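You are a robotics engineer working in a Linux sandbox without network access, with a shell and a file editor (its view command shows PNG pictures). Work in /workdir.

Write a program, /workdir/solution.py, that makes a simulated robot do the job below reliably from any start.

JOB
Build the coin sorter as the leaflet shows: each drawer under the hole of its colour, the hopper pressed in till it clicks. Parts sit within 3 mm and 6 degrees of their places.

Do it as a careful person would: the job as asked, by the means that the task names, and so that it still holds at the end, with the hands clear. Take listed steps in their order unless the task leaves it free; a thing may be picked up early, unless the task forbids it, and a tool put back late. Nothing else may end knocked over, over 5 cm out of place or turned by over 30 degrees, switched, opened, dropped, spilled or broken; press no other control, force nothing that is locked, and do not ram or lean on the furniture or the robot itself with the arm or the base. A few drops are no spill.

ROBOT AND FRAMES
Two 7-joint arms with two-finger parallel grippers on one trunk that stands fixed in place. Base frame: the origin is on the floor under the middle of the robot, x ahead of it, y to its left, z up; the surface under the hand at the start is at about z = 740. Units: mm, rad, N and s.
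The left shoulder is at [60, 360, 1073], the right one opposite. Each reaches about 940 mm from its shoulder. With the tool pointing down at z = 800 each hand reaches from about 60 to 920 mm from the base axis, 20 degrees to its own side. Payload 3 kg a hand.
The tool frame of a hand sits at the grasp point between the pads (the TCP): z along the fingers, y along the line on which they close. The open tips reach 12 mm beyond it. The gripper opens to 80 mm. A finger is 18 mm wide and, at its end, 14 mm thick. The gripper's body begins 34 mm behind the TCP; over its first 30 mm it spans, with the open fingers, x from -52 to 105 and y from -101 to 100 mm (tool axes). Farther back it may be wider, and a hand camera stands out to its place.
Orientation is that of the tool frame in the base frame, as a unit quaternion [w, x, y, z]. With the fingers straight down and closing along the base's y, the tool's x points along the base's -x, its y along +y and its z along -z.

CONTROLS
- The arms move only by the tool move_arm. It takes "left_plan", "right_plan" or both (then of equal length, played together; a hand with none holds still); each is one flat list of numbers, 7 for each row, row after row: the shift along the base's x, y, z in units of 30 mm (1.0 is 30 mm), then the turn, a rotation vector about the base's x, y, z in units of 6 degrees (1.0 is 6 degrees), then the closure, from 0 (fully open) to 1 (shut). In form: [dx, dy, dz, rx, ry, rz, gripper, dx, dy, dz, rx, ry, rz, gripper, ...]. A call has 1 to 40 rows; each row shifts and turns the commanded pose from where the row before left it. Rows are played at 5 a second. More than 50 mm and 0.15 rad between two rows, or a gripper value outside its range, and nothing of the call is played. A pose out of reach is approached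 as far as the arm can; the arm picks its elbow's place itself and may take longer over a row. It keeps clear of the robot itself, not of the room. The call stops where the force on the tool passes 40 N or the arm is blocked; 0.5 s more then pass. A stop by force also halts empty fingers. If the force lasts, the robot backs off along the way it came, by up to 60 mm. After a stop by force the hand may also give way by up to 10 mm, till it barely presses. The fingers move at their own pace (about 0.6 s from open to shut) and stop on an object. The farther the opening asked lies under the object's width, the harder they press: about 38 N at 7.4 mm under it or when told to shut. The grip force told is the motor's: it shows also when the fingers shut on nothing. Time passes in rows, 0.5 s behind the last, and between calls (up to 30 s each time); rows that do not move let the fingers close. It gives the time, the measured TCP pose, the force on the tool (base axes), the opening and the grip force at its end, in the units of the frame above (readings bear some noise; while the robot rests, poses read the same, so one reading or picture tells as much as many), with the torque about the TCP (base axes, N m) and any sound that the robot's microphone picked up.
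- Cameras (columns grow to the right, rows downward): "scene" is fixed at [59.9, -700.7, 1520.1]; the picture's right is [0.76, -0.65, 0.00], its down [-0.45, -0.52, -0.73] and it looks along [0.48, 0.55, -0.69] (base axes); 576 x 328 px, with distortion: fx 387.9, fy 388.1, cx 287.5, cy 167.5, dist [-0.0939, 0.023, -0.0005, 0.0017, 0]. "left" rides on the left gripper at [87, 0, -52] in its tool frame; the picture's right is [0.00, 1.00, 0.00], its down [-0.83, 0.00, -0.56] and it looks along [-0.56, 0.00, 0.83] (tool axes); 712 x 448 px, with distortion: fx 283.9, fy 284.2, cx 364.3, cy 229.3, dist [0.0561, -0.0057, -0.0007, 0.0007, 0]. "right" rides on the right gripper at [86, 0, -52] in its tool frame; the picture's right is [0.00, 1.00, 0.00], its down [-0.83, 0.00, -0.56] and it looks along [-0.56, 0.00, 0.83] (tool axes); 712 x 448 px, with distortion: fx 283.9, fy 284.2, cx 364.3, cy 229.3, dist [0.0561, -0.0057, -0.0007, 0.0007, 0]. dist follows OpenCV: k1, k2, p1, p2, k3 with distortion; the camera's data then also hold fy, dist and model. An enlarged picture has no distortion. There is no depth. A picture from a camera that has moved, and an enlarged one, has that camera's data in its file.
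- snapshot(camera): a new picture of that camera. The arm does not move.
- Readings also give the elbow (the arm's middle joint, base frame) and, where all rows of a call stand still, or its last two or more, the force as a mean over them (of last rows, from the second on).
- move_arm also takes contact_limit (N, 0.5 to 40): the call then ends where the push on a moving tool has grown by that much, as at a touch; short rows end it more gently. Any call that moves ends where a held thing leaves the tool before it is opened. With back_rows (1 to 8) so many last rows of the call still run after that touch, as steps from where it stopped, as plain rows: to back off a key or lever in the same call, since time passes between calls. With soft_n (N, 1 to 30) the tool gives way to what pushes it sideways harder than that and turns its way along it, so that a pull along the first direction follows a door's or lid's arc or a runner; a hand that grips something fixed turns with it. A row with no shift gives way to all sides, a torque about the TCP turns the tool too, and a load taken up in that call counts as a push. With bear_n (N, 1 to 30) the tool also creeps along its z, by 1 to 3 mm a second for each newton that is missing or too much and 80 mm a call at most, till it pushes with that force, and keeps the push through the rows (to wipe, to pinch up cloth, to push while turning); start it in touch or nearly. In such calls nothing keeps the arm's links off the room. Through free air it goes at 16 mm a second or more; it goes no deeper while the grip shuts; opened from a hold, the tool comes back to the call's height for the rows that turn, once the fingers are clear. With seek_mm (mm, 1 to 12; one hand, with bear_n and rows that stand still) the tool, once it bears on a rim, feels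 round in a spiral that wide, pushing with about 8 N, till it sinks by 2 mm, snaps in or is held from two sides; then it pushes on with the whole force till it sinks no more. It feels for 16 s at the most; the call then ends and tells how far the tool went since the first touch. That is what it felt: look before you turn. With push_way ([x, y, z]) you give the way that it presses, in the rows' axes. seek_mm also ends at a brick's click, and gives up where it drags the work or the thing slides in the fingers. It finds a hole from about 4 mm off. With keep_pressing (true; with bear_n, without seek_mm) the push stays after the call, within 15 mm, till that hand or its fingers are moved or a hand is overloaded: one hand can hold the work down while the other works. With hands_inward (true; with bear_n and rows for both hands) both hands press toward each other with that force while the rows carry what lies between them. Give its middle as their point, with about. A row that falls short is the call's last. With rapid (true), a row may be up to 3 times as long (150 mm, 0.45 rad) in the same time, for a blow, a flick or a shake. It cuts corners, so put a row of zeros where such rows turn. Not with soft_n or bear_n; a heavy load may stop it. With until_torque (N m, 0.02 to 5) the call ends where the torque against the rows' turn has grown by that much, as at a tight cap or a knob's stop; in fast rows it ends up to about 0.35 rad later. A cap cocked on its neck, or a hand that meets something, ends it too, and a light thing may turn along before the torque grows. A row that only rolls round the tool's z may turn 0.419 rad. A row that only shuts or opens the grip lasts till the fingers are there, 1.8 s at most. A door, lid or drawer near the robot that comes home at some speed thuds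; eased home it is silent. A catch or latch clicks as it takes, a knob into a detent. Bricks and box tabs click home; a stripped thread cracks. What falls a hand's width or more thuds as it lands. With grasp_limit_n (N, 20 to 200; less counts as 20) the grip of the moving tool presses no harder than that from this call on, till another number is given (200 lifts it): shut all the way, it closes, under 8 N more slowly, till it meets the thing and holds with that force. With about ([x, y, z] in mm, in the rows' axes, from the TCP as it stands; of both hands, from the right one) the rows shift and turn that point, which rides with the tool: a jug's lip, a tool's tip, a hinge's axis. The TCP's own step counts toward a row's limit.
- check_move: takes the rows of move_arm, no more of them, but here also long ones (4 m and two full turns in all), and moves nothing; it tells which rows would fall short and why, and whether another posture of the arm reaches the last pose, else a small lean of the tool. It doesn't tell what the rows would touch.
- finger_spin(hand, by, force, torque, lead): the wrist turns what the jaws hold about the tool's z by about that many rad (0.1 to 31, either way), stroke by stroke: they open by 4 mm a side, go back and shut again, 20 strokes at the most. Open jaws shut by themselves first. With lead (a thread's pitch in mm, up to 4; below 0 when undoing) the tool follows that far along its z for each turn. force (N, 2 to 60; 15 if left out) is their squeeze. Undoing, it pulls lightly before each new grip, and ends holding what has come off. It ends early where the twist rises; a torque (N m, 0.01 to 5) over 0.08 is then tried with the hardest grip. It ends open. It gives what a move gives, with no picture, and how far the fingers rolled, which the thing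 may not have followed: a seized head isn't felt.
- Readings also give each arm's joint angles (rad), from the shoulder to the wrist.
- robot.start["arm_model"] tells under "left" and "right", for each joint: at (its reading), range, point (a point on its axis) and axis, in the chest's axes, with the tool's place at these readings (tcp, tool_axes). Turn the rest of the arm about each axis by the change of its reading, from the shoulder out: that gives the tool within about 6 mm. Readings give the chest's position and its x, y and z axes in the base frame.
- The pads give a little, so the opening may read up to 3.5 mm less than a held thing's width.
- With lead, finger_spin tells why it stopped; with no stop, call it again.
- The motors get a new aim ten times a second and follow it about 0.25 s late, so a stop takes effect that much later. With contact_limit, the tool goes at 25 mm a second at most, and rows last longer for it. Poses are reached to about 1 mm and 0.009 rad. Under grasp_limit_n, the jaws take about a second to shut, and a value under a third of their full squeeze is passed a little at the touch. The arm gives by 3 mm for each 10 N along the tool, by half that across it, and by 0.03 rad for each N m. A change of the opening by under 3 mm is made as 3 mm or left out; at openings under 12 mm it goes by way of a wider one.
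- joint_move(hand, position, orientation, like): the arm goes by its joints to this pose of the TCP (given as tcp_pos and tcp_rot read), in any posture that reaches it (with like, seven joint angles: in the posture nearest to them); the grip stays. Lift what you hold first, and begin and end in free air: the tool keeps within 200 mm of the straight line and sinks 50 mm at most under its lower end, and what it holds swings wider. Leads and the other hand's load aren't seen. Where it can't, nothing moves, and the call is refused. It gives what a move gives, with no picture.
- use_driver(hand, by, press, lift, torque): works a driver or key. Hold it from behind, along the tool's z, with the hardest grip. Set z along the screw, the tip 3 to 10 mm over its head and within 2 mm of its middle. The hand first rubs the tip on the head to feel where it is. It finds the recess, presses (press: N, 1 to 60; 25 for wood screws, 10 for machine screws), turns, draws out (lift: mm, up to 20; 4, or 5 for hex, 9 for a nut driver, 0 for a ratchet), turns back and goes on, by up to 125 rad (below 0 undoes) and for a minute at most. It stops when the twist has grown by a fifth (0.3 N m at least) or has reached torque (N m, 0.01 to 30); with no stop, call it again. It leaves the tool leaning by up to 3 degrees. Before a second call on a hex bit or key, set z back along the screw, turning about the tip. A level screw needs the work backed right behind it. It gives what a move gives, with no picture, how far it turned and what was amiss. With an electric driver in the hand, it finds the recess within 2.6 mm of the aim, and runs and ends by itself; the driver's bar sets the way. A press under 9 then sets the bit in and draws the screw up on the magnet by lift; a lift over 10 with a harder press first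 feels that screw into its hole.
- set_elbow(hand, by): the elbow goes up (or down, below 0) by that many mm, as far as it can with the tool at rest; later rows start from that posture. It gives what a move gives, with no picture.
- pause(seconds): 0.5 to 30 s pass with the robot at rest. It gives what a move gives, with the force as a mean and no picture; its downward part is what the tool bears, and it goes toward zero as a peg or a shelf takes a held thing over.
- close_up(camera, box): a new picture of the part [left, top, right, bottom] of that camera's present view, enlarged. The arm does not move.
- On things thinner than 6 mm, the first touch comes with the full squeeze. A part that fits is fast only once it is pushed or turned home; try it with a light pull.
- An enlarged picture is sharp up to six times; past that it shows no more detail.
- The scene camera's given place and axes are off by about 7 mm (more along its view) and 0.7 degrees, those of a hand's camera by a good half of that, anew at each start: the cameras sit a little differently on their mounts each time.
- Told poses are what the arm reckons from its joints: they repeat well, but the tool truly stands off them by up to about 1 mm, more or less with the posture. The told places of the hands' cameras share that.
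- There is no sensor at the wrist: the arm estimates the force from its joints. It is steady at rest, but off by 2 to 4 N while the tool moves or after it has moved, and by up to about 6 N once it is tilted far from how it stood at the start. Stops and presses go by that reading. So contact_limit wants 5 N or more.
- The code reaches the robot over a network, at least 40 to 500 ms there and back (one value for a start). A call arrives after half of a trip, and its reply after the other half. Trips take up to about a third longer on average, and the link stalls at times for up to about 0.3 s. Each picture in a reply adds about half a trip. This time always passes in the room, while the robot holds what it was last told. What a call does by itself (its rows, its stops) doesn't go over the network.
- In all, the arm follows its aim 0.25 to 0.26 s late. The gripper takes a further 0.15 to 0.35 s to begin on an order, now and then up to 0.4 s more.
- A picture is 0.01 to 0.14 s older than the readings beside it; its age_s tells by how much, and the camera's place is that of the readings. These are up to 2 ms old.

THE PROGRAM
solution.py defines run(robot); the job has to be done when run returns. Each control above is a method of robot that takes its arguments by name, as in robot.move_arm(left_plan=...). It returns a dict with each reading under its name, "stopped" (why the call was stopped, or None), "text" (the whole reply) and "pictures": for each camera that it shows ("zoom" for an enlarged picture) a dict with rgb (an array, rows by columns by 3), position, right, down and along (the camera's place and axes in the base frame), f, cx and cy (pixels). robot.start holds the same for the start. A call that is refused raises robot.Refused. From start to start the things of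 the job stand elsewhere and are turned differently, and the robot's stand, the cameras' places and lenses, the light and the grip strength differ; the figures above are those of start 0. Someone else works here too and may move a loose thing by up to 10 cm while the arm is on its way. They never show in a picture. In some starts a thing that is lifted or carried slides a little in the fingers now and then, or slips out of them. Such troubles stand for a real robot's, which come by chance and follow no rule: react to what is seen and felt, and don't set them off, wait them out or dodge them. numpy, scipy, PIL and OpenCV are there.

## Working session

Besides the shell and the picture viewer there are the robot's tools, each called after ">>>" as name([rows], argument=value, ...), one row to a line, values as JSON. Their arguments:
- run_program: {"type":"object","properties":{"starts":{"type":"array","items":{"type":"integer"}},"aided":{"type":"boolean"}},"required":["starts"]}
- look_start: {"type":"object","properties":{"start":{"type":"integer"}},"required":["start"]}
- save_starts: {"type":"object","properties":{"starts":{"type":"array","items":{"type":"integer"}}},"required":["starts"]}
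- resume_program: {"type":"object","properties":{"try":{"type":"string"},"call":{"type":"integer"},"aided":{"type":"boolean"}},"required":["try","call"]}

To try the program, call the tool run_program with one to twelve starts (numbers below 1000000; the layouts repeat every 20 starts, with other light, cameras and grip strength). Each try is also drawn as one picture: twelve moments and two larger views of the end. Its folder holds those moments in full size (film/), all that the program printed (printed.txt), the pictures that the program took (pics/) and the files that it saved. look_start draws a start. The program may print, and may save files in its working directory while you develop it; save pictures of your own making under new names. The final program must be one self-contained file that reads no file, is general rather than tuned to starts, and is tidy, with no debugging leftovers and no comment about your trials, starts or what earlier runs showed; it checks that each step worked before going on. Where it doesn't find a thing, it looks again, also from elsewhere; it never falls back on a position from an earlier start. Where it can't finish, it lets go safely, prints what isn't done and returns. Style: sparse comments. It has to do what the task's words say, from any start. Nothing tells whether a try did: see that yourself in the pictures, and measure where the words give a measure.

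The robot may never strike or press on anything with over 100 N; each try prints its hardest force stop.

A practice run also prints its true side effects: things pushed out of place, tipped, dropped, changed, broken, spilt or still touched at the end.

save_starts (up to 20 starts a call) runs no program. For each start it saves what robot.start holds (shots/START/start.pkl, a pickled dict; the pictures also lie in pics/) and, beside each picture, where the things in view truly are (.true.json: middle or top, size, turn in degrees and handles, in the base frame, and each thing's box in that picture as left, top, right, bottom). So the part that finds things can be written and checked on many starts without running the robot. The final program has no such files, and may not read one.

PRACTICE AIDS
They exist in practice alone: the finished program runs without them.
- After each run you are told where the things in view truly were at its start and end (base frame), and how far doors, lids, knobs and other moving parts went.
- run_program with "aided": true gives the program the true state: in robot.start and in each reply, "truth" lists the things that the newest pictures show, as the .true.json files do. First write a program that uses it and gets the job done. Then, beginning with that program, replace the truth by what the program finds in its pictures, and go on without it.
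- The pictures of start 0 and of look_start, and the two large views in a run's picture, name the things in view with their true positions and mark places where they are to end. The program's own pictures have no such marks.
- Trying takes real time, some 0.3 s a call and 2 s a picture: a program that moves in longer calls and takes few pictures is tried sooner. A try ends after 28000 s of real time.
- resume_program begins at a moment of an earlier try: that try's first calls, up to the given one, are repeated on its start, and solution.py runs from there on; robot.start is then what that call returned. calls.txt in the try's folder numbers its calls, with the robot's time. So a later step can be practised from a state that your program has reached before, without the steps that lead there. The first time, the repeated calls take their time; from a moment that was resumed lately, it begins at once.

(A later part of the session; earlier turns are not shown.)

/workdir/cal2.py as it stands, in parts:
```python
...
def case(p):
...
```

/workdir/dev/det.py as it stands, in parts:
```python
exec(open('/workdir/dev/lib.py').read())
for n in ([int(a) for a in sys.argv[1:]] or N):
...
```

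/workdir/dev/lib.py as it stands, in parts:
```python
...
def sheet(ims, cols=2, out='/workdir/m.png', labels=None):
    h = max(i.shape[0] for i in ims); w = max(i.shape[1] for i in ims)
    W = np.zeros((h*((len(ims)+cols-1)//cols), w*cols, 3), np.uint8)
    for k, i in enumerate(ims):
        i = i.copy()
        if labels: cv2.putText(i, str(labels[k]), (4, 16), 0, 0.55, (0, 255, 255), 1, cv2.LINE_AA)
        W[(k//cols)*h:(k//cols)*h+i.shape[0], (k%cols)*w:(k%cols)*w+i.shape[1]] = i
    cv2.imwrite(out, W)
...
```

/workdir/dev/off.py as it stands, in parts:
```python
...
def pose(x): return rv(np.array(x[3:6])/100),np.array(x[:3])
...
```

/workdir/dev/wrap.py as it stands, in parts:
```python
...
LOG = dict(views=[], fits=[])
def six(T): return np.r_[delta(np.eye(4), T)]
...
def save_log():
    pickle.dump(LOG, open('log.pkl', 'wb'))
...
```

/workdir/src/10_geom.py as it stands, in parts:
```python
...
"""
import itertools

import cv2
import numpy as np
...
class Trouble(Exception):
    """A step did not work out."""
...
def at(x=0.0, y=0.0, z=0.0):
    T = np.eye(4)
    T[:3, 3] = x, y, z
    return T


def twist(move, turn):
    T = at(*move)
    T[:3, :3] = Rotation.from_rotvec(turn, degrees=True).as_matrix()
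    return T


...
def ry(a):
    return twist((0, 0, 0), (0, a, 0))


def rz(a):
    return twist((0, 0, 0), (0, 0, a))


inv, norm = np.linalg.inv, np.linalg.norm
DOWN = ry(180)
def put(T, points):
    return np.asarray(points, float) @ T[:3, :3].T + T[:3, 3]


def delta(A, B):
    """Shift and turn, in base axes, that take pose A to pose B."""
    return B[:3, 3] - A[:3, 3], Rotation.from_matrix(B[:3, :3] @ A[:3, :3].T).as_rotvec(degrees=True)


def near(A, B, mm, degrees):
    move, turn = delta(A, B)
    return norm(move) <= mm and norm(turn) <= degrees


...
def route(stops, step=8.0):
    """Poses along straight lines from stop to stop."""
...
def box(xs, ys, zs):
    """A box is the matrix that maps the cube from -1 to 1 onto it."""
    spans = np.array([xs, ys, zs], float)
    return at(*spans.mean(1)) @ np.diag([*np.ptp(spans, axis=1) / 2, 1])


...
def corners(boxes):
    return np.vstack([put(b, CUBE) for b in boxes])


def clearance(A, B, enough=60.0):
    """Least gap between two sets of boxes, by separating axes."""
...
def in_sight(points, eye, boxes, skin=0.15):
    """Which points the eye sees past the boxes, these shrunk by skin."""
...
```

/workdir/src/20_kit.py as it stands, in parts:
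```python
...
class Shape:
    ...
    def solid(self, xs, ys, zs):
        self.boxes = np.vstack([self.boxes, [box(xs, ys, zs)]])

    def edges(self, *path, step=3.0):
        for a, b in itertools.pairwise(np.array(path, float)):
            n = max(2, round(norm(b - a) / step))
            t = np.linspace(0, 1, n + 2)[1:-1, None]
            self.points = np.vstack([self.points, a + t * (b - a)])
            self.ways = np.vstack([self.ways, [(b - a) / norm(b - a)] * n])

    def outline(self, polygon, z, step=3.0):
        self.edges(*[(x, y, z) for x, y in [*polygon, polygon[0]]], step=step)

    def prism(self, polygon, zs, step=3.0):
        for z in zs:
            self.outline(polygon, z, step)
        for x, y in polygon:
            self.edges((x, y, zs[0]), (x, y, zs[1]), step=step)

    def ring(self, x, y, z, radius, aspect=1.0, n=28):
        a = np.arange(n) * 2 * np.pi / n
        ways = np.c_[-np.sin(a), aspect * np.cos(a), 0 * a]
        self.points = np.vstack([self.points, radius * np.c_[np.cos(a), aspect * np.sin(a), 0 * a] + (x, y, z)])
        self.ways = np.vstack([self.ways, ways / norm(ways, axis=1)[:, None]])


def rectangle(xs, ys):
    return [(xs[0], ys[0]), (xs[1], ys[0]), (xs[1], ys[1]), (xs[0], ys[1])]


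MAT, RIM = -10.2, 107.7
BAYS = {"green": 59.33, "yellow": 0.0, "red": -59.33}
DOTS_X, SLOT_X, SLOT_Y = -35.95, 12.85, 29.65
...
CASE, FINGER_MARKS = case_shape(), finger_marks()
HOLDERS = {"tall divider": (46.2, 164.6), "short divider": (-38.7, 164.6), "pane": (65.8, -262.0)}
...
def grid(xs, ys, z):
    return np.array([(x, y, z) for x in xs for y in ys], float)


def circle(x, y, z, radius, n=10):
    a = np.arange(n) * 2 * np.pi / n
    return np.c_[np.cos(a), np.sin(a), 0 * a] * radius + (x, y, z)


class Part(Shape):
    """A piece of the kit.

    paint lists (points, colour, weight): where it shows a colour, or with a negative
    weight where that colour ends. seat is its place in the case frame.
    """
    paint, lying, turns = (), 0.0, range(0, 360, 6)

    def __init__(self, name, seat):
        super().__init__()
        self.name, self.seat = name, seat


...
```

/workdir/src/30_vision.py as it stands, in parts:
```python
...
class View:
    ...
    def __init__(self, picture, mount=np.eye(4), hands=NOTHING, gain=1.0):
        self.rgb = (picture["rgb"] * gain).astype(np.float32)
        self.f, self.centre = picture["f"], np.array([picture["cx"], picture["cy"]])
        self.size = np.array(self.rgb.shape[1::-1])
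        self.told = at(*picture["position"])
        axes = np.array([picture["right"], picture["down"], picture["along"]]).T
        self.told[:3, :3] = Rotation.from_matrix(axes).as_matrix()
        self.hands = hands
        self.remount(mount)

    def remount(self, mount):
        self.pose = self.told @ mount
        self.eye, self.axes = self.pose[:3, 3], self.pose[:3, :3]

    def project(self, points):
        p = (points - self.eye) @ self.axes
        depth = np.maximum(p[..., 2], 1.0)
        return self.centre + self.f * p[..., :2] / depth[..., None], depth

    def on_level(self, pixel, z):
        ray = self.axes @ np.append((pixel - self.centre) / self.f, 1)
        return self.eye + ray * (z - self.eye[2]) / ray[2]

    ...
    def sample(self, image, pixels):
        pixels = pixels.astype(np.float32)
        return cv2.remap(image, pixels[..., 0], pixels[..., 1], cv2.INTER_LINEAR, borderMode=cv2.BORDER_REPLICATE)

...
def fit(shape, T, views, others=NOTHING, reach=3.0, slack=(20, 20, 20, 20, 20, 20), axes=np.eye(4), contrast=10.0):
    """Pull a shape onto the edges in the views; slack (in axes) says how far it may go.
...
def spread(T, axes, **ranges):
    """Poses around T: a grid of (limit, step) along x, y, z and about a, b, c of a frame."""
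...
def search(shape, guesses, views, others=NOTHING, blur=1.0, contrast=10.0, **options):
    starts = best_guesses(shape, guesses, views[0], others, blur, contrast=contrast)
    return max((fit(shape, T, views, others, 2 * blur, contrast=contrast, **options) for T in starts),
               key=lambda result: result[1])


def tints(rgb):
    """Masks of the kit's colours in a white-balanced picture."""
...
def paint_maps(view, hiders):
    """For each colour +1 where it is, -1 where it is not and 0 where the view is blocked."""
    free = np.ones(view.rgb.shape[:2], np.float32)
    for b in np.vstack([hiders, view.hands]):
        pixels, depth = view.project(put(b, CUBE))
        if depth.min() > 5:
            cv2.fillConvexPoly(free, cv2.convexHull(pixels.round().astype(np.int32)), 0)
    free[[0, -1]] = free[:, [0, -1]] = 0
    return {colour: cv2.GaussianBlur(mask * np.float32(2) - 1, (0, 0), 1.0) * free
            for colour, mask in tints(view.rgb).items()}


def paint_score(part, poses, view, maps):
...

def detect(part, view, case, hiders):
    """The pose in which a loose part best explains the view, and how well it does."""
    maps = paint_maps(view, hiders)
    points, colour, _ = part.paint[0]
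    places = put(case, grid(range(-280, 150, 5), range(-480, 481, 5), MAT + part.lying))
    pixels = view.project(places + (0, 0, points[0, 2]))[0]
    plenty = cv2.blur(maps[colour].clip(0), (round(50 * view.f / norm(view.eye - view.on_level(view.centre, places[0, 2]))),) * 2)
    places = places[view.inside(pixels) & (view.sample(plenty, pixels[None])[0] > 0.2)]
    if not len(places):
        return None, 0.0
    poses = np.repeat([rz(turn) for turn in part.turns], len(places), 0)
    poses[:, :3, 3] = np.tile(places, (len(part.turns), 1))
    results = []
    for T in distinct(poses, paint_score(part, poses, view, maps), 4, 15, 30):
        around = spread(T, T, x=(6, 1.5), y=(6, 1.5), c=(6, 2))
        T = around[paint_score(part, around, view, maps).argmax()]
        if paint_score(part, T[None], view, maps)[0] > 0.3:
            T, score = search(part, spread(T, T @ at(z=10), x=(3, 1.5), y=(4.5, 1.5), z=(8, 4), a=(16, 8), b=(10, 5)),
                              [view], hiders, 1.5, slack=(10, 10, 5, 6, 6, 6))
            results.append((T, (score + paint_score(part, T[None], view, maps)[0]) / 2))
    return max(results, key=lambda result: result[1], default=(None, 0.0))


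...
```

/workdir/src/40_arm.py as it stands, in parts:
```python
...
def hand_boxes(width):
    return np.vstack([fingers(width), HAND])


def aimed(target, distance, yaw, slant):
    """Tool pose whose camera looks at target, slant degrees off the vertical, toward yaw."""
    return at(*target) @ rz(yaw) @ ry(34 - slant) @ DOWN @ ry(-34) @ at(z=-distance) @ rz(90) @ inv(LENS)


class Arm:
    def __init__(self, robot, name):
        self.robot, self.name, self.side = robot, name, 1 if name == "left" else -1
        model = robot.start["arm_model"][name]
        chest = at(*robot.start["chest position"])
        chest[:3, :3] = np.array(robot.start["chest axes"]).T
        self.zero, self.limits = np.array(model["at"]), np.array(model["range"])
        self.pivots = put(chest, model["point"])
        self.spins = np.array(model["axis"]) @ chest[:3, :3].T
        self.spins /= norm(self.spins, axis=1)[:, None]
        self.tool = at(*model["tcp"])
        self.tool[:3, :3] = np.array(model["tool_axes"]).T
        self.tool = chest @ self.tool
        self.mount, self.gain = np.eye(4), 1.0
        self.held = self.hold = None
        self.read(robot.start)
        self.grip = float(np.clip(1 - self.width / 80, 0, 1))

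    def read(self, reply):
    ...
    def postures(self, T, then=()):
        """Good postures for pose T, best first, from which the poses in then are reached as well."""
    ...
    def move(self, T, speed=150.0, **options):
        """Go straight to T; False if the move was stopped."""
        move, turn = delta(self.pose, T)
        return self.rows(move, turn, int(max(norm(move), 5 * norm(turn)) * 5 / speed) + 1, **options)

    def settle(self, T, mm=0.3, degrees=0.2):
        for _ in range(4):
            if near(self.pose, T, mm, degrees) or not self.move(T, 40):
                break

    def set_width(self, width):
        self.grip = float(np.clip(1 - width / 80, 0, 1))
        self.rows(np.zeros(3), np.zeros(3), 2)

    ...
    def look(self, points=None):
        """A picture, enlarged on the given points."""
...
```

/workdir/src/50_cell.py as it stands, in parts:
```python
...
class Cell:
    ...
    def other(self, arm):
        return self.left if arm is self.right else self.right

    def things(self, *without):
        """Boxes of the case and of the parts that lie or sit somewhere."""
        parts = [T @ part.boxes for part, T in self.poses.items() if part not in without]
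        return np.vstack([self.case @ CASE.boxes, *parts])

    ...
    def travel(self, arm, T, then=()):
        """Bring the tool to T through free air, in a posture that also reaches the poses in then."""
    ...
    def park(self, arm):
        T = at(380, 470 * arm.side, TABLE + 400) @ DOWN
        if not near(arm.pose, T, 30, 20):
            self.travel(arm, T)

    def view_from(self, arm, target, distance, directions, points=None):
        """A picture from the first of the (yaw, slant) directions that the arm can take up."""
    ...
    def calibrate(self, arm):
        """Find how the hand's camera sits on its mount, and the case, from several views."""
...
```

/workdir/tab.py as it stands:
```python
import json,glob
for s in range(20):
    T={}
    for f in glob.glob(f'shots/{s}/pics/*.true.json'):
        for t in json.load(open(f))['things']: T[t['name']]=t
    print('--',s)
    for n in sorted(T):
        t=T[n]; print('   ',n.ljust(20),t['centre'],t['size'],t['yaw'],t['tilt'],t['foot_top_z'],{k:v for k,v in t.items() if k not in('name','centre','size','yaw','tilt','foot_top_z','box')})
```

View /workdir/m.png

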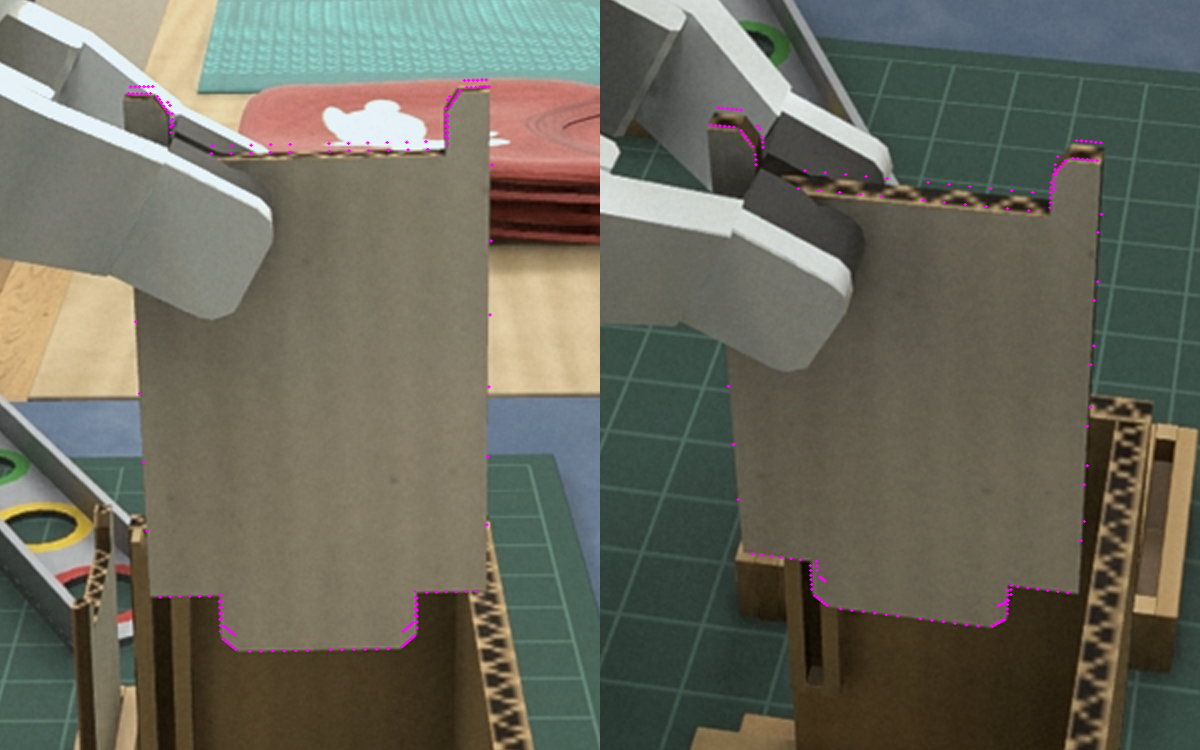

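```bash
cd /workdir && python3 tab.py | sed -n 2,14p | cut -c1-110 && python3 - <<'EOF'
s=open('src/20_kit.py').read()
a=s.index("class Part(Shape):")
s=s[:a]+'''Grasp = namedtuple("Grasp", "pose width opening cost")


def pinch(point, yaw, tilt, width, opening, cost=0.0):
    """A grasp from above, turned by yaw; a positive tilt lifts the camera's side of the hand."""
    return Grasp(at(*point) @ rz(yaw) @ ry(tilt) @ DOWN, width, opening, cost)


class Part(Shape):
    """A piece of the kit.

    seat is its place in the case frame and entry the shift from there to where it starts to go in.
    grasps can put it in; spare grasps only serve to lay it down afresh.
    paint lists (points, colour, weight): where it shows a colour or, if the weight is negative, must not.
    """
    paint, spare, stored, lying, turns = (), (), None, 0.0, range(0, 360, 6)

    def __init__(self, name, seat, entry):
        super().__init__()
        self.name, self.seat, self.entry = name, seat, at(*entry)


class Divider(Part):
    """Origin between the tips of its ears, x along the sheet."""

    def __init__(self, name, height, side):
        super().__init__(name, at(SLOT_X, side * SLOT_Y, height), (0, 0, height - 13))
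        self.stored = at(*HOLDERS[name], MAT + 11 + height) @ rz(-90)
        self.solid((-25.5, 25.5), (-2, 2), (-height, -9))
        self.solid((-13.5, 13.5), (-2, 2), (-height - 9, -height))
        half = [(0, -9), (19.3, -9), (19.3, -3), (21.2, 0), (25.5, 0), (25.5, -height),
                (14.9, -height), (14.9, -height - 6.5), (12.4, -height - 9), (0, -height - 9)]
        for side in (1, -1):
            self.solid((side * 19.9, side * 25.5), (-2, 2), (-9, 0))
            for y in (2, -2):
                self.edges(*[(side * x, y, z) for x, z in half])
            for x, z in half[1:6]:
                self.edges((side * x, -2, z), (side * x, 2, z), step=1)
        self.grasps = [pinch((-19, 0, -17), 180, tilt, 4, 22, abs(tilt - 64) / 5) for tilt in (64, 60, 68, 56)]


class Ramp(Part):
    """Origin under its middle, x from the green end to the red."""
    HOLES = {"green": (-43.5, 11.0), "yellow": (7.5, 12.5), "red": (58.5, 14.0)}

    def __init__(self):
        super().__init__("ramp", at(SLOT_X, 0, 61.5) @ rz(-90) @ ry(15.1) @ at(-2), (0, 0, 76))
        self.solid((-86, 86), (-18.9, 18.9), (0, 3.2))
        for side in (1, -1):
            self.solid((-86, 86), (side * 16, side * 18.9), (0, 15))
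            self.outline(rectangle((-86, 86), (side * 16, side * 18.9)), 15, 5)
            self.edges((-86, side * 18.9, 15), (-86, side * 18.9, 0), (86, side * 18.9, 0), (86, side * 18.9, 15), step=5)
            self.edges((side * 86, -16, 3.2), (side * 86, 16, 3.2))
        self.paint = [(grid((-80, -70, -20, 32, 82), (-9, 0, 9), 3), "grey", 2),
                      (grid(range(-80, 81, 16), (-17.5, 17.5), 12), "grey", 1),
                      (np.r_[grid(range(-80, 81, 20), (-29, 29), 7), grid((-95, 95), (-9, 0, 9), 3)], "grey", -1)]
        for colour, (x, radius) in self.HOLES.items():
            self.ring(x, 0, 3.2, radius)
            self.ring(x, 0, 3.2, radius + 5)
            self.paint.append((circle(x, 0, 3.2, radius + 2.2, 8), colour, 1))
        self.grasps = [pinch((x, -17.45, 17 + abs(tilt) / 9), yaw, tilt, 2.9, 18, abs(x + 15) / 20 + abs(tilt) / 6 + yaw / 90)
                       for x in (-10, -15, -20, -45, -52, -60) for yaw in (0, 180) for tilt in (0, -8, 8)]
        self.spare = [pinch((x, 0, 15 + abs(tilt) / 9), yaw, tilt, 37.8, 54, abs(x) / 20 + abs(tilt) / 6)
                      for x in range(-60, 61, 15) for yaw in (0, 180) for tilt in (0, -20, 20)]


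class Pane(Part):
    """Origin on the middle of its top edge."""

    def __init__(self):
        super().__init__("pane", at(-16.1, 0, 32.5 + 75), (0, 0, 82))
        self.stored = at(*HOLDERS["pane"], MAT + 2 + 75)
        self.solid((-1.5, 1.5), (-85.7, 85.7), (-75, 0))
        self.prism(rectangle((-1.5, 1.5), (-85.7, 85.7)), (-75, 0))
        self.grasps = [pinch((0, 0, -9), yaw, 0, 3, 22) for yaw in (90, -90)]


class Drawer(Part):
    """Origin under the middle of its tray, the handle toward -x."""

    def __init__(self, colour):
        super().__init__(colour + " drawer", at(11.8, BAYS[colour], 0), (-64, 0, 0))
        self.solid((-27, 22), (-26.65, 26.65), (0, 28))
        self.solid((22, 27), (-23.65, 23.65), (0, 28))
        self.solid((-43.7, -27), (-4, 4), (5.7, 26.3))
        self.prism([(-27, -26.65), (22, -26.65), (27, -23.65), (27, 23.65), (22, 26.65), (-27, 26.65)], (0, 28))
        self.outline(rectangle((-23.9, 23.9), (-23.55, 23.55)), 28)
        self.prism(rectangle((-43.7, -27), (-4, 4)), (5.7, 26.3), 2)
        self.paint = [(grid((-24, -8, 8, 24), (-24, -8, 8, 24), 27), colour, 3),
                      (grid((-41, -37, -33), (0,), 24), colour, 1),
                      (grid((-41, -36), (-22, -13, 13, 22), 20), colour, -1),
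                      (np.r_[grid((-20, 0, 20), (-35, 35), 20), grid((35,), (-20, 0, 20), 20)], colour, -2)]
        self.grasps = [pinch((-42.5, 0, z), 180, tilt, 8, 24, abs(tilt - 34) / 3 + (z - 20) / 3)
                       for tilt in (34, 31, 37) for z in (20, 23)]
        sides = [((x, 0, 22), yaw, 53.3, 68, 0) for x in (-12, 0, 10) for yaw in (0, 180)]
        walls = [((x, y, 24), yaw, 3.1, 18, 1) for x in (-6, 6) for y in (-25.1, 25.1) for yaw in (0, 180)]
        ends = [((25.5, 0, 24), yaw, 3.1, 18, 1) for yaw in (90, -90)] + [((-39, 0, 22), yaw, 8, 24, 1) for yaw in (0, 180)]
        self.spare = [pinch(point, yaw, tilt, width, opening, cost + abs(tilt) / 10)
                      for point, yaw, width, opening, cost in sides + walls + ends for tilt in (0, -15, 15, 30)]


class Lid(Part):
    """Origin under the middle of its plate."""
    HOLE, lying = (1.5, 59.8), 10.0

    def __init__(self):
        super().__init__("lid", at(11.5, 0, RIM), (0, 0, 16))
        self.solid((-33.5, 33.5), (-92.7, 92.7), (0, 6))
        self.solid((-1.5, 4.5), (-21, 13), (6, 56))
        self.prism(rectangle((-33.5, 33.5), (-92.7, 92.7)), (0, 6), 4)
        self.ring(*self.HOLE, 6, 17.7, n=40)
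        self.paint = [(grid((-28, 28), range(-87, 88, 29), 6), "card", 2),
                      (np.r_[circle(*self.HOLE, 6, 24), circle(1.5, -60, 6, 10, 5)], "card", 2),
                      (circle(*self.HOLE, 5, 9, 6), "card", -1.5),
                      (np.r_[grid((-41, 41), range(-87, 88, 29), 4), grid((-20, 0, 20), (-100, 100), 4)], "card", -2)]
        self.grasps = [pinch((1.5, -3.8, 27), yaw, tilt, 6, 26, tilt / 8 + (yaw > 0)) for yaw in (-90, 90) for tilt in (0, 12)]


class Hopper(Part):
    """Origin under its neck."""
    turns = (0,)

    def __init__(self):
        super().__init__("hopper", at(11.5 + Lid.HOLE[0], Lid.HOLE[1], RIM - 2), (0, 0, 18))
        for turn in range(0, 180, 30):
            self.boxes = np.vstack([self.boxes, [rz(turn) @ box((-26, 26), (-7, 7), (16, 20))],
                                    [rz(turn) @ box((-17, 17), (-4.5, 4.5), (0, 16))]])
        self.ring(0, 0, 30, 27, n=48)
        self.ring(0, 0, 30, 23.8, n=48)
        self.paint = [(circle(0, 0, 30, 25, 16), "orange", 2), (circle(0, 0, 25, 36, 12), "orange", -1)]
        self.grasps = [pinch((0, 0, 26), yaw, 0, 54, 74) for yaw in range(0, 360, 30)]


TALL, SHORT = Divider("tall divider", 78, 1), Divider("short divider", 62, -1)
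RAMP, PANE, LID, HOPPER = Ramp(), Pane(), Lid(), Hopper()
DRAWERS = [Drawer(colour) for colour in BAYS]
LOOSE = [RAMP, *DRAWERS, LID, HOPPER]


'''
open('src/20_kit.py','w').write(s)
s=open('src/10_geom.py').read()
s=s.replace("import itertools\n","import itertools\nfrom collections import namedtuple\n")
open('src/10_geom.py','w').write(s)
exec(open('dev/lib.py').read())
print(pinch((-19,0,-17),180,62,4,22).pose, at(-19, 0, -17) @ ry(-62) @ rz(180) @ DOWN)
print(put(RAMP.seat,[(-86,0,0),(-86,0,15),(86,0,0),(86,0,15)]))
EOF
```

```text
    coin hopper          [405.0, -400.0, 762.0] [54.0, 54.0, 30.0] 157.0 0 [747.0, 777.0] {}
    coin ramp            [459.0, 195.0, 760.0] [172.0, 38.0, 15.0] 169.0 19 [747.0, 774.0] {}
    front pane           [663.0, -411.0, 786.0] [172.0, 3.0, 75.0] -90.0 0 [749.0, 824.0] {}
    green coin drawer    [383.0, -268.0, 761.0] [53.0, 71.0, 28.0] -45.0 0 [747.0, 775.0] {}
    red coin drawer      [462.0, -151.0, 761.0] [53.0, 71.0, 28.0] -105.0 0 [747.0, 775.0] {}
    short divider        [558.0, 16.0, 784.0] [51.0, 4.0, 71.0] -90.0 0 [749.0, 820.0] {}
    sorter case          [597.0, -149.0, 806.0] [186.0, 90.0, 118.0] -90.0 0 [747.0, 865.0] {}
    sorter kit board     [538.0, -149.0, 753.0] [760.0, 310.0, 26.0] -90.0 0 [740.0, 766.0] {}
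    sorter leaflet       [834.0, -233.0, 873.0] [420.0, 193.0, 265.0] -90.0 0 [740.0, 1005.0] {}
    sorter lid           [554.0, -411.0, 782.0] [186.0, 67.0, 62.0] -90.0 0 [751.0, 813.0] {}
    tall divider         [643.0, 16.0, 792.0] [51.0, 4.0, 87.0] -90.0 0 [749.0, 836.0] {}
    yellow coin drawer   [489.0, -46.0, 761.0] [53.0, 71.0, 28.0] 65.0 0 [747.0, 775.0] {}
-- 1
[[  0.47  -0.     0.88 -19.  ]
 [ -0.    -1.    -0.     0.  ]
 [  0.88   0.    -0.47 -17.  ]
 [  0.     0.     0.     1.  ]] [[  0.47  -0.     0.88 -19.  ]
 [ -0.    -1.     0.     0.  ]
 [  0.88  -0.    -0.47 -17.  ]
 [  0.     0.     0.     1.  ]]
[[ 12.85  84.96  84.42]
 [ 12.85  81.05  98.91]
 [ 12.85 -81.1   39.62]
 [ 12.85 -85.01  54.1 ]]
```

```bash
cd /workdir && python3 - <<'EOF'
s=open('src/20_kit.py').read()
s=s.replace("paint, spare, stored, lying, turns = (), (), None, 0.0, range(0, 360, 6)","paint, spare, stored, lying, round = (), (), None, 0.0, False")
s=s.replace("    turns = (0,)\n","    round = True\n")
s=s.replace("pinch((0, 0, 26), yaw, 0, 54, 74) for yaw in range(0, 360, 30)]","pinch((0, 0, 26), yaw, 0, 54, 74, yaw > 0) for yaw in (-90, 90)]")
s=s.replace("self.ring(0, 0, 30, 23.8, n=48)\n","self.ring(0, 0, 30, 23.8, n=48)\n        self.ring(0, 0, 0, 14.4, n=32)\n")
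s=s.replace('''            self.boxes = np.vstack([self.boxes, [rz(turn) @ box((-26, 26), (-7, 7), (16, 20))],
                                    [rz(turn) @ box((-17, 17), (-4.5, 4.5), (0, 16))]])
''','''            pass
''').replace('''        for turn in range(0, 180, 30):
            pass
''','''        wall = [box((24.3, 26.4), (-6, 6), (20, 29.7)), box((15, 17), (-4, 4), (0, 6)),
                at(20.5, 0, 13) @ ry(34) @ box((-1, 1), (-5, 5), (-8.5, 8.5))]
        self.boxes = np.vstack([rz(turn) @ np.array(wall) for turn in range(0, 360, 30)])
''')
open('src/20_kit.py','w').write(s)

s=open('src/30_vision.py').read()
s=s.replace('''        self.hands = hands
        self.remount(mount)

    def remount(self, mount):
        self.pose = self.told @ mount
        self.eye, self.axes = self.pose[:3, 3], self.pose[:3, :3]
''','''        self.hands = hands
        self.place(self.told @ mount)

    def place(self, pose):
        self.pose, self.eye, self.axes = pose, pose[:3, 3], pose[:3, :3]
''')
s=s.replace('''    return {colour: cv2.GaussianBlur(mask * np.float32(2) - 1, (0, 0), 1.0) * free
            for colour, mask in tints(view.rgb).items()}
''','''    maps = {colour: cv2.GaussianBlur(mask * np.float32(2) - 1, (0, 0), 1.0) * free
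            for colour, mask in tints(view.rgb).items()}
    return {**maps, "free": free}
''')
s=s.replace('''def detect(part, view, case, hiders):
    """The pose in which a loose part best explains the view, and how well it does."""
    maps = paint_maps(view, hiders)
''','''def exposure(part, T, view, maps):
    """The share of a part that lies in the open part of the view."""
    pixels = view.project(put(T, np.vstack([points for points, _, _ in part.paint])))[0]
    return view.sample(maps["free"], pixels[None]).mean()


def detect(part, view, maps, case, hiders):
    """The pose in which a loose part best explains the view, and how well it does."""
''')
s=s.replace('''    plenty = cv2.blur(maps[colour].clip(0), (round(50 * view.f / norm(view.eye - view.on_level(view.centre, places[0, 2]))),) * 2)
''','''    span = round(50 * view.f / (view.eye[2] - places[0, 2]))
    plenty = cv2.blur(maps[colour].clip(0), (span, span))
''')
s=s.replace('''    poses = np.repeat([rz(turn) for turn in part.turns], len(places), 0)
    poses[:, :3, 3] = np.tile(places, (len(part.turns), 1))
''','''    turns = [0] if part.round else range(0, 360, 8)
    poses = np.repeat([rz(turn) for turn in turns], len(places), 0)
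    poses[:, :3, 3] = np.tile(places, (len(turns), 1))
''')
open('src/30_vision.py','w').write(s)

s=open('src/40_arm.py').read()
s=s.replace('''    def settle(self, T''','''    def creep(self, T, speed=12.0, limit=7.0):
        """Go to T unless something is in the way; a stop that does not repeat is taken for noise."""
        for _ in range(5):
            before = self.pose
            if self.move(T, speed, contact_limit=limit):
                return True
            if near(before, self.pose, 0.7, 1.0):
                break
            speed = min(speed, 10.0)
        return False

    def settle(self, T''')
open('src/40_arm.py','w').write(s)
EOF
cat > src/60_build.py <<'EOF'
# ---------------------------------------------------------------- finding and taking

class Handler(Cell):
    """Finds the parts and takes them up."""

    def __init__(self, robot):
        super().__init__(robot)
        self.seated = []

    def prepare(self):
        for arm in (self.right, self.left):
            self.calibrate(arm)
            for part in (TALL, SHORT, PANE):
                self.poses[part] = self.case @ part.stored
            for y in (-230, 0) if arm is self.right else (250,):
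                self.scan(self.view_from(arm, put(self.case, (-110, y, 0)), 300, FROM_ABOVE))

    def scan(self, view):
        """Check the loose parts against a wide view, and look in it for those not known."""
        held = (self.left.held, self.right.held)
        loose = [part for part in LOOSE if part not in self.seated and part not in held]
        hiders = self.things(*loose)
        maps = paint_maps(view, hiders)
        for part in loose:
            if part in self.poses:
                T = self.poses[part]
                shown = exposure(part, T, view, maps) * in_sight(put(T, part.points), view.eye, self.things(part)).mean()
                if shown < 0.75 or paint_score(part, T[None], view, maps)[0] > 0.35:
                    continue
                del self.poses[part]
            T, score = detect(part, view, maps, self.case, hiders)
            if score > 0.72:
                self.poses[part] = T

    def arms_for(self, point):
        return (self.left, self.right) if put(inv(self.case), point)[1] > 20 else (self.right, self.left)

    def hunt(self, part):
        """Look over the whole board, from several sides, until the part shows."""
        for (x, distance, directions), y in itertools.product(
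                ((-110, 300, FROM_ABOVE), (20, 330, FROM_ABOVE), (-60, 300, FROM_ASIDE)), (0, -250, 250)):
            target = put(self.case, (x, y, 0))
            arm = self.arms_for(target)[0]
            self.park(self.other(arm))
            with suppress(Trouble):
                self.scan(self.view_from(arm, target, distance, directions))
            if part in self.poses:
                return
        raise Trouble(f"the {part.name} is not in sight")

    def locate(self, part):
        """Measure a loose part from two sides."""
        for _ in range(4):
            if part not in self.poses:
                self.hunt(part)
            T = self.poses[part]
            middle = put(T, part.points.mean(0))
            arm = self.arms_for(middle)[0]
            self.park(self.other(arm))
            self.scan(self.view_from(arm, middle, 250, FROM_ABOVE))
            if part not in self.poses or not near(T, self.poses[part], 25, 180):
                continue
            T = self.poses[part]
            around = corners(T @ part.boxes)
            views = [arm.look(around), self.view_from(arm, middle, 230, FROM_ASIDE, around)]
            guesses = spread(T, T @ at(z=15), x=(3, 1.5), y=(3, 1.5), z=(12, 4), a=(12, 6), b=(12, 6))
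            T, score = search(part, guesses, views, self.obstacles(part), 2.0, slack=(10, 10, 10, 10, 10, 10))
            if score > 0.7:
                self.poses[part] = T
                return
            del self.poses[part]
        raise Trouble(f"the {part.name} could not be measured")

    def room(self, boxes, stops, obstacles):
        return min(clearance(T @ boxes, obstacles, 10) for T in route(stops, 10))

    def choose(self, part, grasps, goal, entry, arms):
        """The best arm and grasp to take a part from where it is to goal, or None."""
        obstacles, ranked = self.obstacles(part), []
        for grasp in grasps:
            place = goal @ grasp.pose
            put_room = self.room(hand_boxes(grasp.width + 12), [place, entry @ place], obstacles)
            for turn in range(0, 360, 30) if part.round else (0,):
                T = self.poses[part] @ rz(turn)
                pick = T @ grasp.pose
                if put_room > 1.5 and (room := self.room(hand_boxes(grasp.opening), [pick, ABOVE @ pick], obstacles)) > 2.5:
                    swing = norm(delta(T, goal)[1]) / 200
                    ranked.append((grasp.cost + swing - min(room, 7) - min(put_room, 5), T, grasp))
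        for _, T, grasp in sorted(ranked, key=lambda option: option[0])[:12]:
            pick, place = T @ grasp.pose, goal @ grasp.pose
            for arm in arms:
                if arm.postures(ABOVE @ pick, [pick]) and arm.postures(entry @ place, [place]):
                    self.poses[part] = T
                    return arm, grasp
        return None

    def recheck(self, arm, part, reach):
        """Look at a part once more from the hand that is about to take it."""
        T = self.poses[part]
        view = arm.look(corners(T @ part.boxes))
        slack = (2, 2, 0.7, 0.4, 0.4, 0.01 if part.round else 2)
        self.poses[part], score = fit(part, T, [view], self.obstacles(part), reach, slack, T)
        if score < part.clear_sight or not near(T, self.poses[part], reach + 0.5, 4):
            self.poses[part] = T
            return False
        return True

    def take(self, arm, part, grasp):
        """Grip a part and lift it; False if it was not where it had been seen."""
        self.park(self.other(arm))
        arm.set_width(grasp.opening)
        pick = self.poses[part] @ grasp.pose
        self.travel(arm, ABOVE @ pick, [pick])
        if not self.recheck(arm, part, 4.0):
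            return False
        pick = self.poses[part] @ grasp.pose
        arm.settle(ABOVE @ pick, 0.6, 0.4)
        if arm.creep(pick, 25):
            arm.settle(pick, 0.5, 0.3)
        if near(arm.pose, pick, 2, 2) and self.recheck(arm, part, 2.5):
            error = inv(arm.pose) @ self.poses[part] @ grasp.pose
            if abs(error[1, 3]) > 0.8:
                arm.settle(arm.pose @ at(y=error[1, 3]), 0.5, 0.3)
            arm.set_width(0)
            if abs(arm.width - grasp.width + 1) < 2.2:
                in_plane = twist(error[:3, 3] * (1, 0, 1), delta(np.eye(4), error)[1] * (0, 1, 0))
                arm.held, arm.hold, arm.grasp = part, in_plane @ inv(grasp.pose), grasp
                del self.poses[part]
                arm.move(at(z=22) @ arm.pose, 40)
                arm.move(at(z=28) @ arm.pose)
                return True
            arm.set_width(grasp.opening)
        arm.move(ABOVE @ arm.pose, 60)
        return False

    def let_go(self, arm, away):
        part = arm.held
        self.poses[part], arm.held = arm.pose @ arm.hold, None
        arm.set_width(arm.grasp.width + 12)
        arm.move(away @ arm.pose, 60)


FROM_ABOVE = ((0, 5), (0, 18), (30, 18), (-30, 18), (0, 30))
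FROM_ASIDE = ((0, 38), (40, 38), (-40, 38), (90, 34), (-90, 34), (0, 24))
ABOVE = at(z=50)


# ---------------------------------------------------------------- building

class Builder(Handler):

    def anchored(self, arm, points, hiders):
        """A view whose camera pose is set by where it shows the case."""
        view = arm.look(np.r_[points, corners(self.case @ CASE.boxes[1:])])
        T, score = fit(CASE, self.case, [view], hiders, 3.5, (2, 2, 2, 0.15, 0.15, 0.15))
        if score < 0.5:
            raise Trouble("the case is not where it was")
        view.place(self.case @ inv(T) @ view.pose)
        return view

    def gauge(self, arm, watcher=None):
        """Measure the held part against the case."""
        part, T = arm.held, arm.pose @ arm.hold
        around = corners(T @ part.boxes)
        parts = self.things()[len(CASE.boxes):]
        views = [self.anchored(eye, around, np.vstack([parts, T @ part.boxes])) if eye is arm else None for eye in (arm,)]
        if watcher:
            hand = arm.pose @ hand_boxes(arm.width)
            views.insert(0, self.anchored(watcher, around, np.vstack([parts, T @ part.boxes, hand])))
            views[0].hands = np.vstack([views[0].hands, hand])
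        options = dict(slack=(4, 1.5, 4, 0.4, 5, 0.4), axes=arm.pose)
        T, score = max(fit(part, T, views, self.things(), 2.5, **options),
                       search(part, spread(T, arm.pose, x=(9, 1.5), z=(9, 1.5), b=(14, 2)), views, self.things(), 1.5, **options),
                       key=lambda result: result[1])
        print("gauge", part.name, six(inv(arm.pose) @ T @ inv(arm.hold)), round(score, 2), six(inv(arm.pose) @ T @ arm.grasp.pose))
        if score < part.clear_sight:
            raise Trouble(f"the {part.name} cannot be made out in the hand")
        arm.hold = inv(arm.pose) @ T

    def aim(self, arm, x=0.0, y=0.0, z=0.0):
        """The tool pose that holds the part this far from its seat."""
        return self.case @ at(x, y, z) @ arm.held.seat @ inv(arm.hold)

    def offset(self, arm):
        """How far the held part is from its seat, along the case's axes."""
        return delta(arm.held.seat, inv(self.case) @ arm.pose @ arm.hold)[0]

    def align(self, arm, watcher, *shift):
        for _ in range(3):
            self.gauge(arm, watcher)
            close = near(arm.pose, self.aim(arm, *shift), 1.5, 1.0)
            arm.settle(self.aim(arm, *shift))
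            if close:
                return

    def post(self, watcher, target, directions):
        for yaw, slant, distance in directions:
            with suppress(Trouble):
                self.travel(watcher, aimed(put(self.case, target), distance, yaw, slant))
                return watcher
        return None

    def insert_divider(self, arm):
        part = arm.held
        rise = part.entry[2, 3]
        self.travel(arm, self.aim(arm, -8, 0, 130), [self.aim(arm)])
        watcher = self.post(self.other(arm), (12, part.seat[1, 3], 120),
                            [(yaw * arm.side, slant, distance) for distance in (300, 360) for yaw, slant in ((95, 55), (85, 50), (75, 45))])
        self.align(arm, watcher, -8, 0, 130)
        arm.creep(self.aim(arm, -5, 0, rise), 25)
        self.align(arm, watcher, -3, 0, rise)
        arm.settle(self.aim(arm, -0.3, 0, rise))
        print('entry', self.offset(arm), arm.force)
        for z in (rise - 10, 14, 7, -1):
            ok = arm.creep(self.aim(arm, -0.3, 0, z), 20 if z == 14 else 8)
            print(z, ok, self.offset(arm), arm.force, arm.reply['stopped'])
        self.gauge(arm, watcher)
        print('final', self.offset(arm))
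        self.let_go(arm, at(z=60))
        self.seated.append(part)


EOF
python3 - <<'EOF'
s=open('/workdir/src/10_geom.py').read()
s=s.replace("from collections import namedtuple\n","from collections import namedtuple\nfrom contextlib import suppress\n")
open('/workdir/src/10_geom.py','w').write(s)
s=open('/workdir/src/20_kit.py').read()
s=s.replace("paint, spare, stored, lying, round = (), (), None, 0.0, False","paint, spare, stored, lying, round, clear_sight = (), (), None, 0.0, False, 0.6")
open('/workdir/src/20_kit.py','w').write(s)
s=open('/workdir/src/40_arm.py').read()
s=s.replace("self.held = self.hold = None","self.held = self.hold = self.grasp = None")
open('/workdir/src/40_arm.py','w').write(s)
EOF
cat > dev/t2.py <<'EOF'
def run(robot):
    c = Builder(robot)
    try:
        c.prepare()
        print({p.name: six(inv(c.case) @ T).round(0).tolist() for p, T in c.poses.items() if p in LOOSE})
        for part in (TALL, SHORT):
            arm, grasp = c.choose(part, part.grasps, c.case @ part.seat, part.entry, [c.left])
            print('take', c.take(arm, part, grasp), arm.width)
            c.insert_divider(arm)
        LOG['state'] = dict(case=c.case)
    finally:
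        save_log()
EOF
./mk dev/t2.py
```

```text
(no output)
```

>>> run_program(starts=[2,7], aided=true)

```text
start 2: the program ran to its end; ended at 263 s after 166 calls; force stops 0; side effects: none; picture: runs/015_start2/film.png
truly, at the start (base frame, mm): tall divider middle [693.0, 116.0, 792.0], turned -90.0 degrees; short divider middle [608.0, 116.0, 784.0], turned -90.0 degrees; coin ramp middle [567.0, 277.0, 754.0], turned -61.0 degrees; front pane middle [713.0, -311.0, 786.0], turned -90.0 degrees; yellow coin drawer middle [484.0, 31.0, 761.0], turned -90.0 degrees; red coin drawer middle [485.0, -49.0, 761.0], turned -90.0 degrees; green coin drawer middle [444.0, -176.0, 761.0], turned 58.0 degrees; sorter lid middle [604.0, -311.0, 782.0], turned -90.0 degrees; coin hopper middle [464.0, -275.0, 762.0], turned -5.0 degrees; sorter case middle [647.0, -49.0, 806.0], turned -90.0 degrees; sorter kit board middle [588.0, -49.0, 753.0], turned -90.0 degrees
truly, at the end (base frame, mm): tall divider middle [660.0, -20.0, 791.0], turned 0.0 degrees; short divider middle [660.0, -79.0, 783.0], turned 0.0 degrees; coin ramp middle [567.0, 277.0, 754.0], turned -61.0 degrees; front pane middle [713.0, -311.0, 786.0], turned -90.0 degrees; yellow coin drawer middle [485.0, 31.0, 761.0], turned -90.0 degrees; red coin drawer middle [485.0, -49.0, 761.0], turned -90.0 degrees; green coin drawer middle [444.0, -176.0, 761.0], turned 58.0 degrees; sorter lid middle [604.0, -311.0, 782.0], turned -90.0 degrees; coin hopper middle [464.0, -275.0, 762.0], turned -5.0 degrees; sorter case middle [647.0, -49.0, 806.0], turned -90.0 degrees; sorter kit board middle [588.0, -49.0, 753.0], turned -90.0 degrees; sorter leaflet middle [923.0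, -83.0, 873.0], turned -84.0 degrees
{'green drawer': [-211.0, -121.0, -12.0, -1.0, -4.0, 147.0], 'red drawer': [-155.0, -0.0, -11.0, 0.0, -0.0, -0.0], 'lid': [-45.0, -261.0, -1.0, -0.0, -0.0, -0.0], 'hopper': [-184.0, -226.0, -12.0, 0.0, 0.0, 4.0], 'yellow drawer': [-154.0, 80.0, -11.0, 1.0, -2.0, -0.0], 'ramp': [-80.0, 325.0, -11.0, 0.0, 1.0, -61.0]}
take True 3.7
REFUSED left [693.1 133.8 940.8] [ 633.38  -19.12 1020.16] [0.03 0.57 0.1  1.79 1.27 1.15 0.88] [ 0.7   0.3  -0.06  2.   -1.83  0.58 -0.93] it found no way there; nothing moved
gauge tall divider [-0.13 -0.27  0.4   0.27 -0.05  0.18] 0.89 [-0.25 -0.27  0.5   0.27  0.1   0.18]
gauge tall divider [-0.66 -0.15 -1.   -0.23 -0.11 -0.19] 0.79 [-0.91 -0.42 -0.5   0.04 -0.01 -0.01]
gauge tall divider [ 1.03 -0.02  0.73  0.12 -0.07  0.03] 0.85 [ 0.12 -0.43  0.23  0.16 -0.09  0.02]
entry [-0.14  0.1  65.16] [ 2.6 -0.5 -0.4]
55.0 True [-0.01  0.24 53.85] [ 0.7 -2.1  1.4] None
14 True [-0.31  0.34 14.35] [ 1.2 -2.7  2.3] None
7 True [-0.39 -0.3   6.71] [ 2.2 -1.3  1.8] None
-1 True [-0.13 -0.48 -0.83] [0.7 0.  0.8] None
gauge tall divider [-0.06 -0.34 -0.11  0.03  0.17 -0.15] 0.69 [ 0.06 -0.77  0.13  0.19  0.08 -0.13]
final [-0.3   0.03 -0.78]
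take True 3.7
REFUSED left [608.8 133.9 885.4] [ 633.03  -78.42 1064.52] [0.07 0.49 0.07 2.07 1.4  1.1  0.65] [ 0.8   0.33 -0.08  1.87 -1.62  0.63 -1.11] it found no way there; nothing moved
gauge short divider [-1.24 -0.99 -0.11  0.24  0.15  0.18] 0.77 [-1.5  -0.99  0.51  0.24 -0.36  0.18]
gauge short divider [-0.54  0.12 -0.45  0.02  0.15  0.21] 0.77 [-2.03 -0.87  0.06  0.26 -0.2   0.39]
gauge short divider [ 0.98 -0.21  0.22  0.04 -0.11 -0.08] 0.77 [-1.06 -1.08  0.28  0.3  -0.32  0.31]
entry [-0.35  0.21 49.2 ] [ 1.6 -1.6 -1. ]
39.0 True [ 0.17 -0.13 39.06] [ 0.7 -3.1  1. ] None
14 True [-0.53 -0.07 14.07] [ 1.3 -2.2  1.2] None
7 True [-0.73  0.57  6.96] [ 1.3 -3.2  1. ] None
-1 True [-0.24  0.65 -0.33] [ 1.6 -1.1  2.5] None
gauge short divider [-0.85  0.46  9.12  0.    4.13  0.  ] 0.75 [-1.88 -0.61  9.47  0.31  3.81  0.3 ]
final [ 6.23  0.2  -4.21]

start 7: the program crashed; ended at 113 s after 71 calls; force stops 0; side effects: sorter tall is still touched; picture: runs/015_start7/film.png
truly, at the start (base frame, mm): tall divider middle [793.0, 16.0, 792.0], turned -90.0 degrees; short divider middle [708.0, 16.0, 784.0], turned -90.0 degrees; coin ramp middle [585.0, 95.0, 760.0], turned -34.0 degrees; front pane middle [813.0, -411.0, 786.0], turned -90.0 degrees; yellow coin drawer middle [640.0, -64.0, 761.0], turned 24.0 degrees; red coin drawer middle [585.0, -149.0, 761.0], turned -90.0 degrees; green coin drawer middle [562.0, -233.0, 761.0], turned -55.0 degrees; sorter lid middle [585.0, -444.0, 776.0], turned 9.0 degrees; coin hopper middle [553.0, -347.0, 762.0], turned 8.0 degrees; sorter case middle [747.0, -149.0, 806.0], turned -90.0 degrees; sorter kit board middle [688.0, -149.0, 753.0], turned -90.0 degrees
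truly, at the end (base frame, mm): tall divider middle [751.0, -118.0, 921.0], turned 1.0 degrees; short divider middle [708.0, 35.0, 784.0], turned -88.0 degrees; coin ramp middle [583.0, 104.0, 760.0], turned -31.0 degrees; front pane middle [826.0, -389.0, 786.0], turned -88.0 degrees; yellow coin drawer middle [642.0, -54.0, 761.0], turned 25.0 degrees; red coin drawer middle [590.0, -139.0, 761.0], turned -88.0 degrees; green coin drawer middle [571.0, -221.0, 761.0], turned -53.0 degrees; sorter lid middle [591.0, -433.0, 775.0], turned 12.0 degrees; coin hopper middle [566.0, -334.0, 762.0], turned 10.0 degrees; sorter case middle [752.0, -129.0, 806.0], turned -88.0 degrees; sorter kit board middle [693.0, -131.0, 753.0], turned -88.0 degrees; sorter leaflet middle [967.0, -245.0, 873.0], turned -88.0 degrees
{'green drawer': [-179.0, -80.0, -11.0, 1.0, -2.0, 34.0], 'red drawer': [-155.0, -2.0, -10.0, 1.0, -1.0, -1.0], 'lid': [-164.0, -296.0, -5.0, -4.0, -3.0, 99.0], 'hopper': [-197.0, -199.0, -11.0, 0.0, -0.0, 2.0], 'ramp': [-161.0, 241.0, -6.0, -5.0, -1.0, -34.0], 'yellow drawer': [-109.0, 97.0, -15.0, 5.0, -11.0, 114.0]}
take True 3.8
REFUSED left [790.3  35.3 940.7] [ 733.71 -117.78  978.42] [0.23 0.88 0.02 1.28 1.3  1.07 1.13] [ 1.15  0.88 -0.7   1.44 -1.14  0.3  -1.24] it found no way there; nothing moved
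REFUSED left [790.3  35.3 940.7] [781.33  45.68 884.07] [0.23 0.88 0.02 1.28 1.3  1.07 1.13] [ 0.69  0.88 -0.34  1.36  0.08  0.68 -0.06] it found no way there; nothing moved
REFUSED left [781.4  45.3 884.7] [ 733.71 -117.78  978.42] [ 0.68  0.88 -0.33  1.36  0.07  0.69 -0.05] [ 1.15  0.88 -0.7   1.44 -1.14  0.3  -1.24] it found no way there; nothing moved
Traceback (most recent call last):
  File "solution.py", line 1189, in run
    c.insert_divider(arm)
    ~~~~~~~~~~~~~~~~^^^^^
  File "solution.py", line 1140, in insert_divider
    self.align(arm, watcher, -8, 0, 130)
    ~~~~~~~~~~^^^^^^^^^^^^^^^^^^^^^^^^^^
  File "solution.py", line 1121, in align
    self.gauge(arm, watcher)
    ~~~~~~~~~~^^^^^^^^^^^^^^
  File "solution.py", line 1097, in gauge
    views = [self.anchored(eye, around, np.vstack([parts, T @ part.boxes])) if eye is arm else None for eye in (arm,)]
             ~~~~~~~~~~~~~^^^^^^^^^^^^^^^^^^^^^^^^^^^^^^^^^^^^^^^^^^^^^^^^^
  File "solution.py", line 1088, in anchored
    raise Trouble("the case is not where it was")
<run_path>.Trouble: the case is not where it was
```

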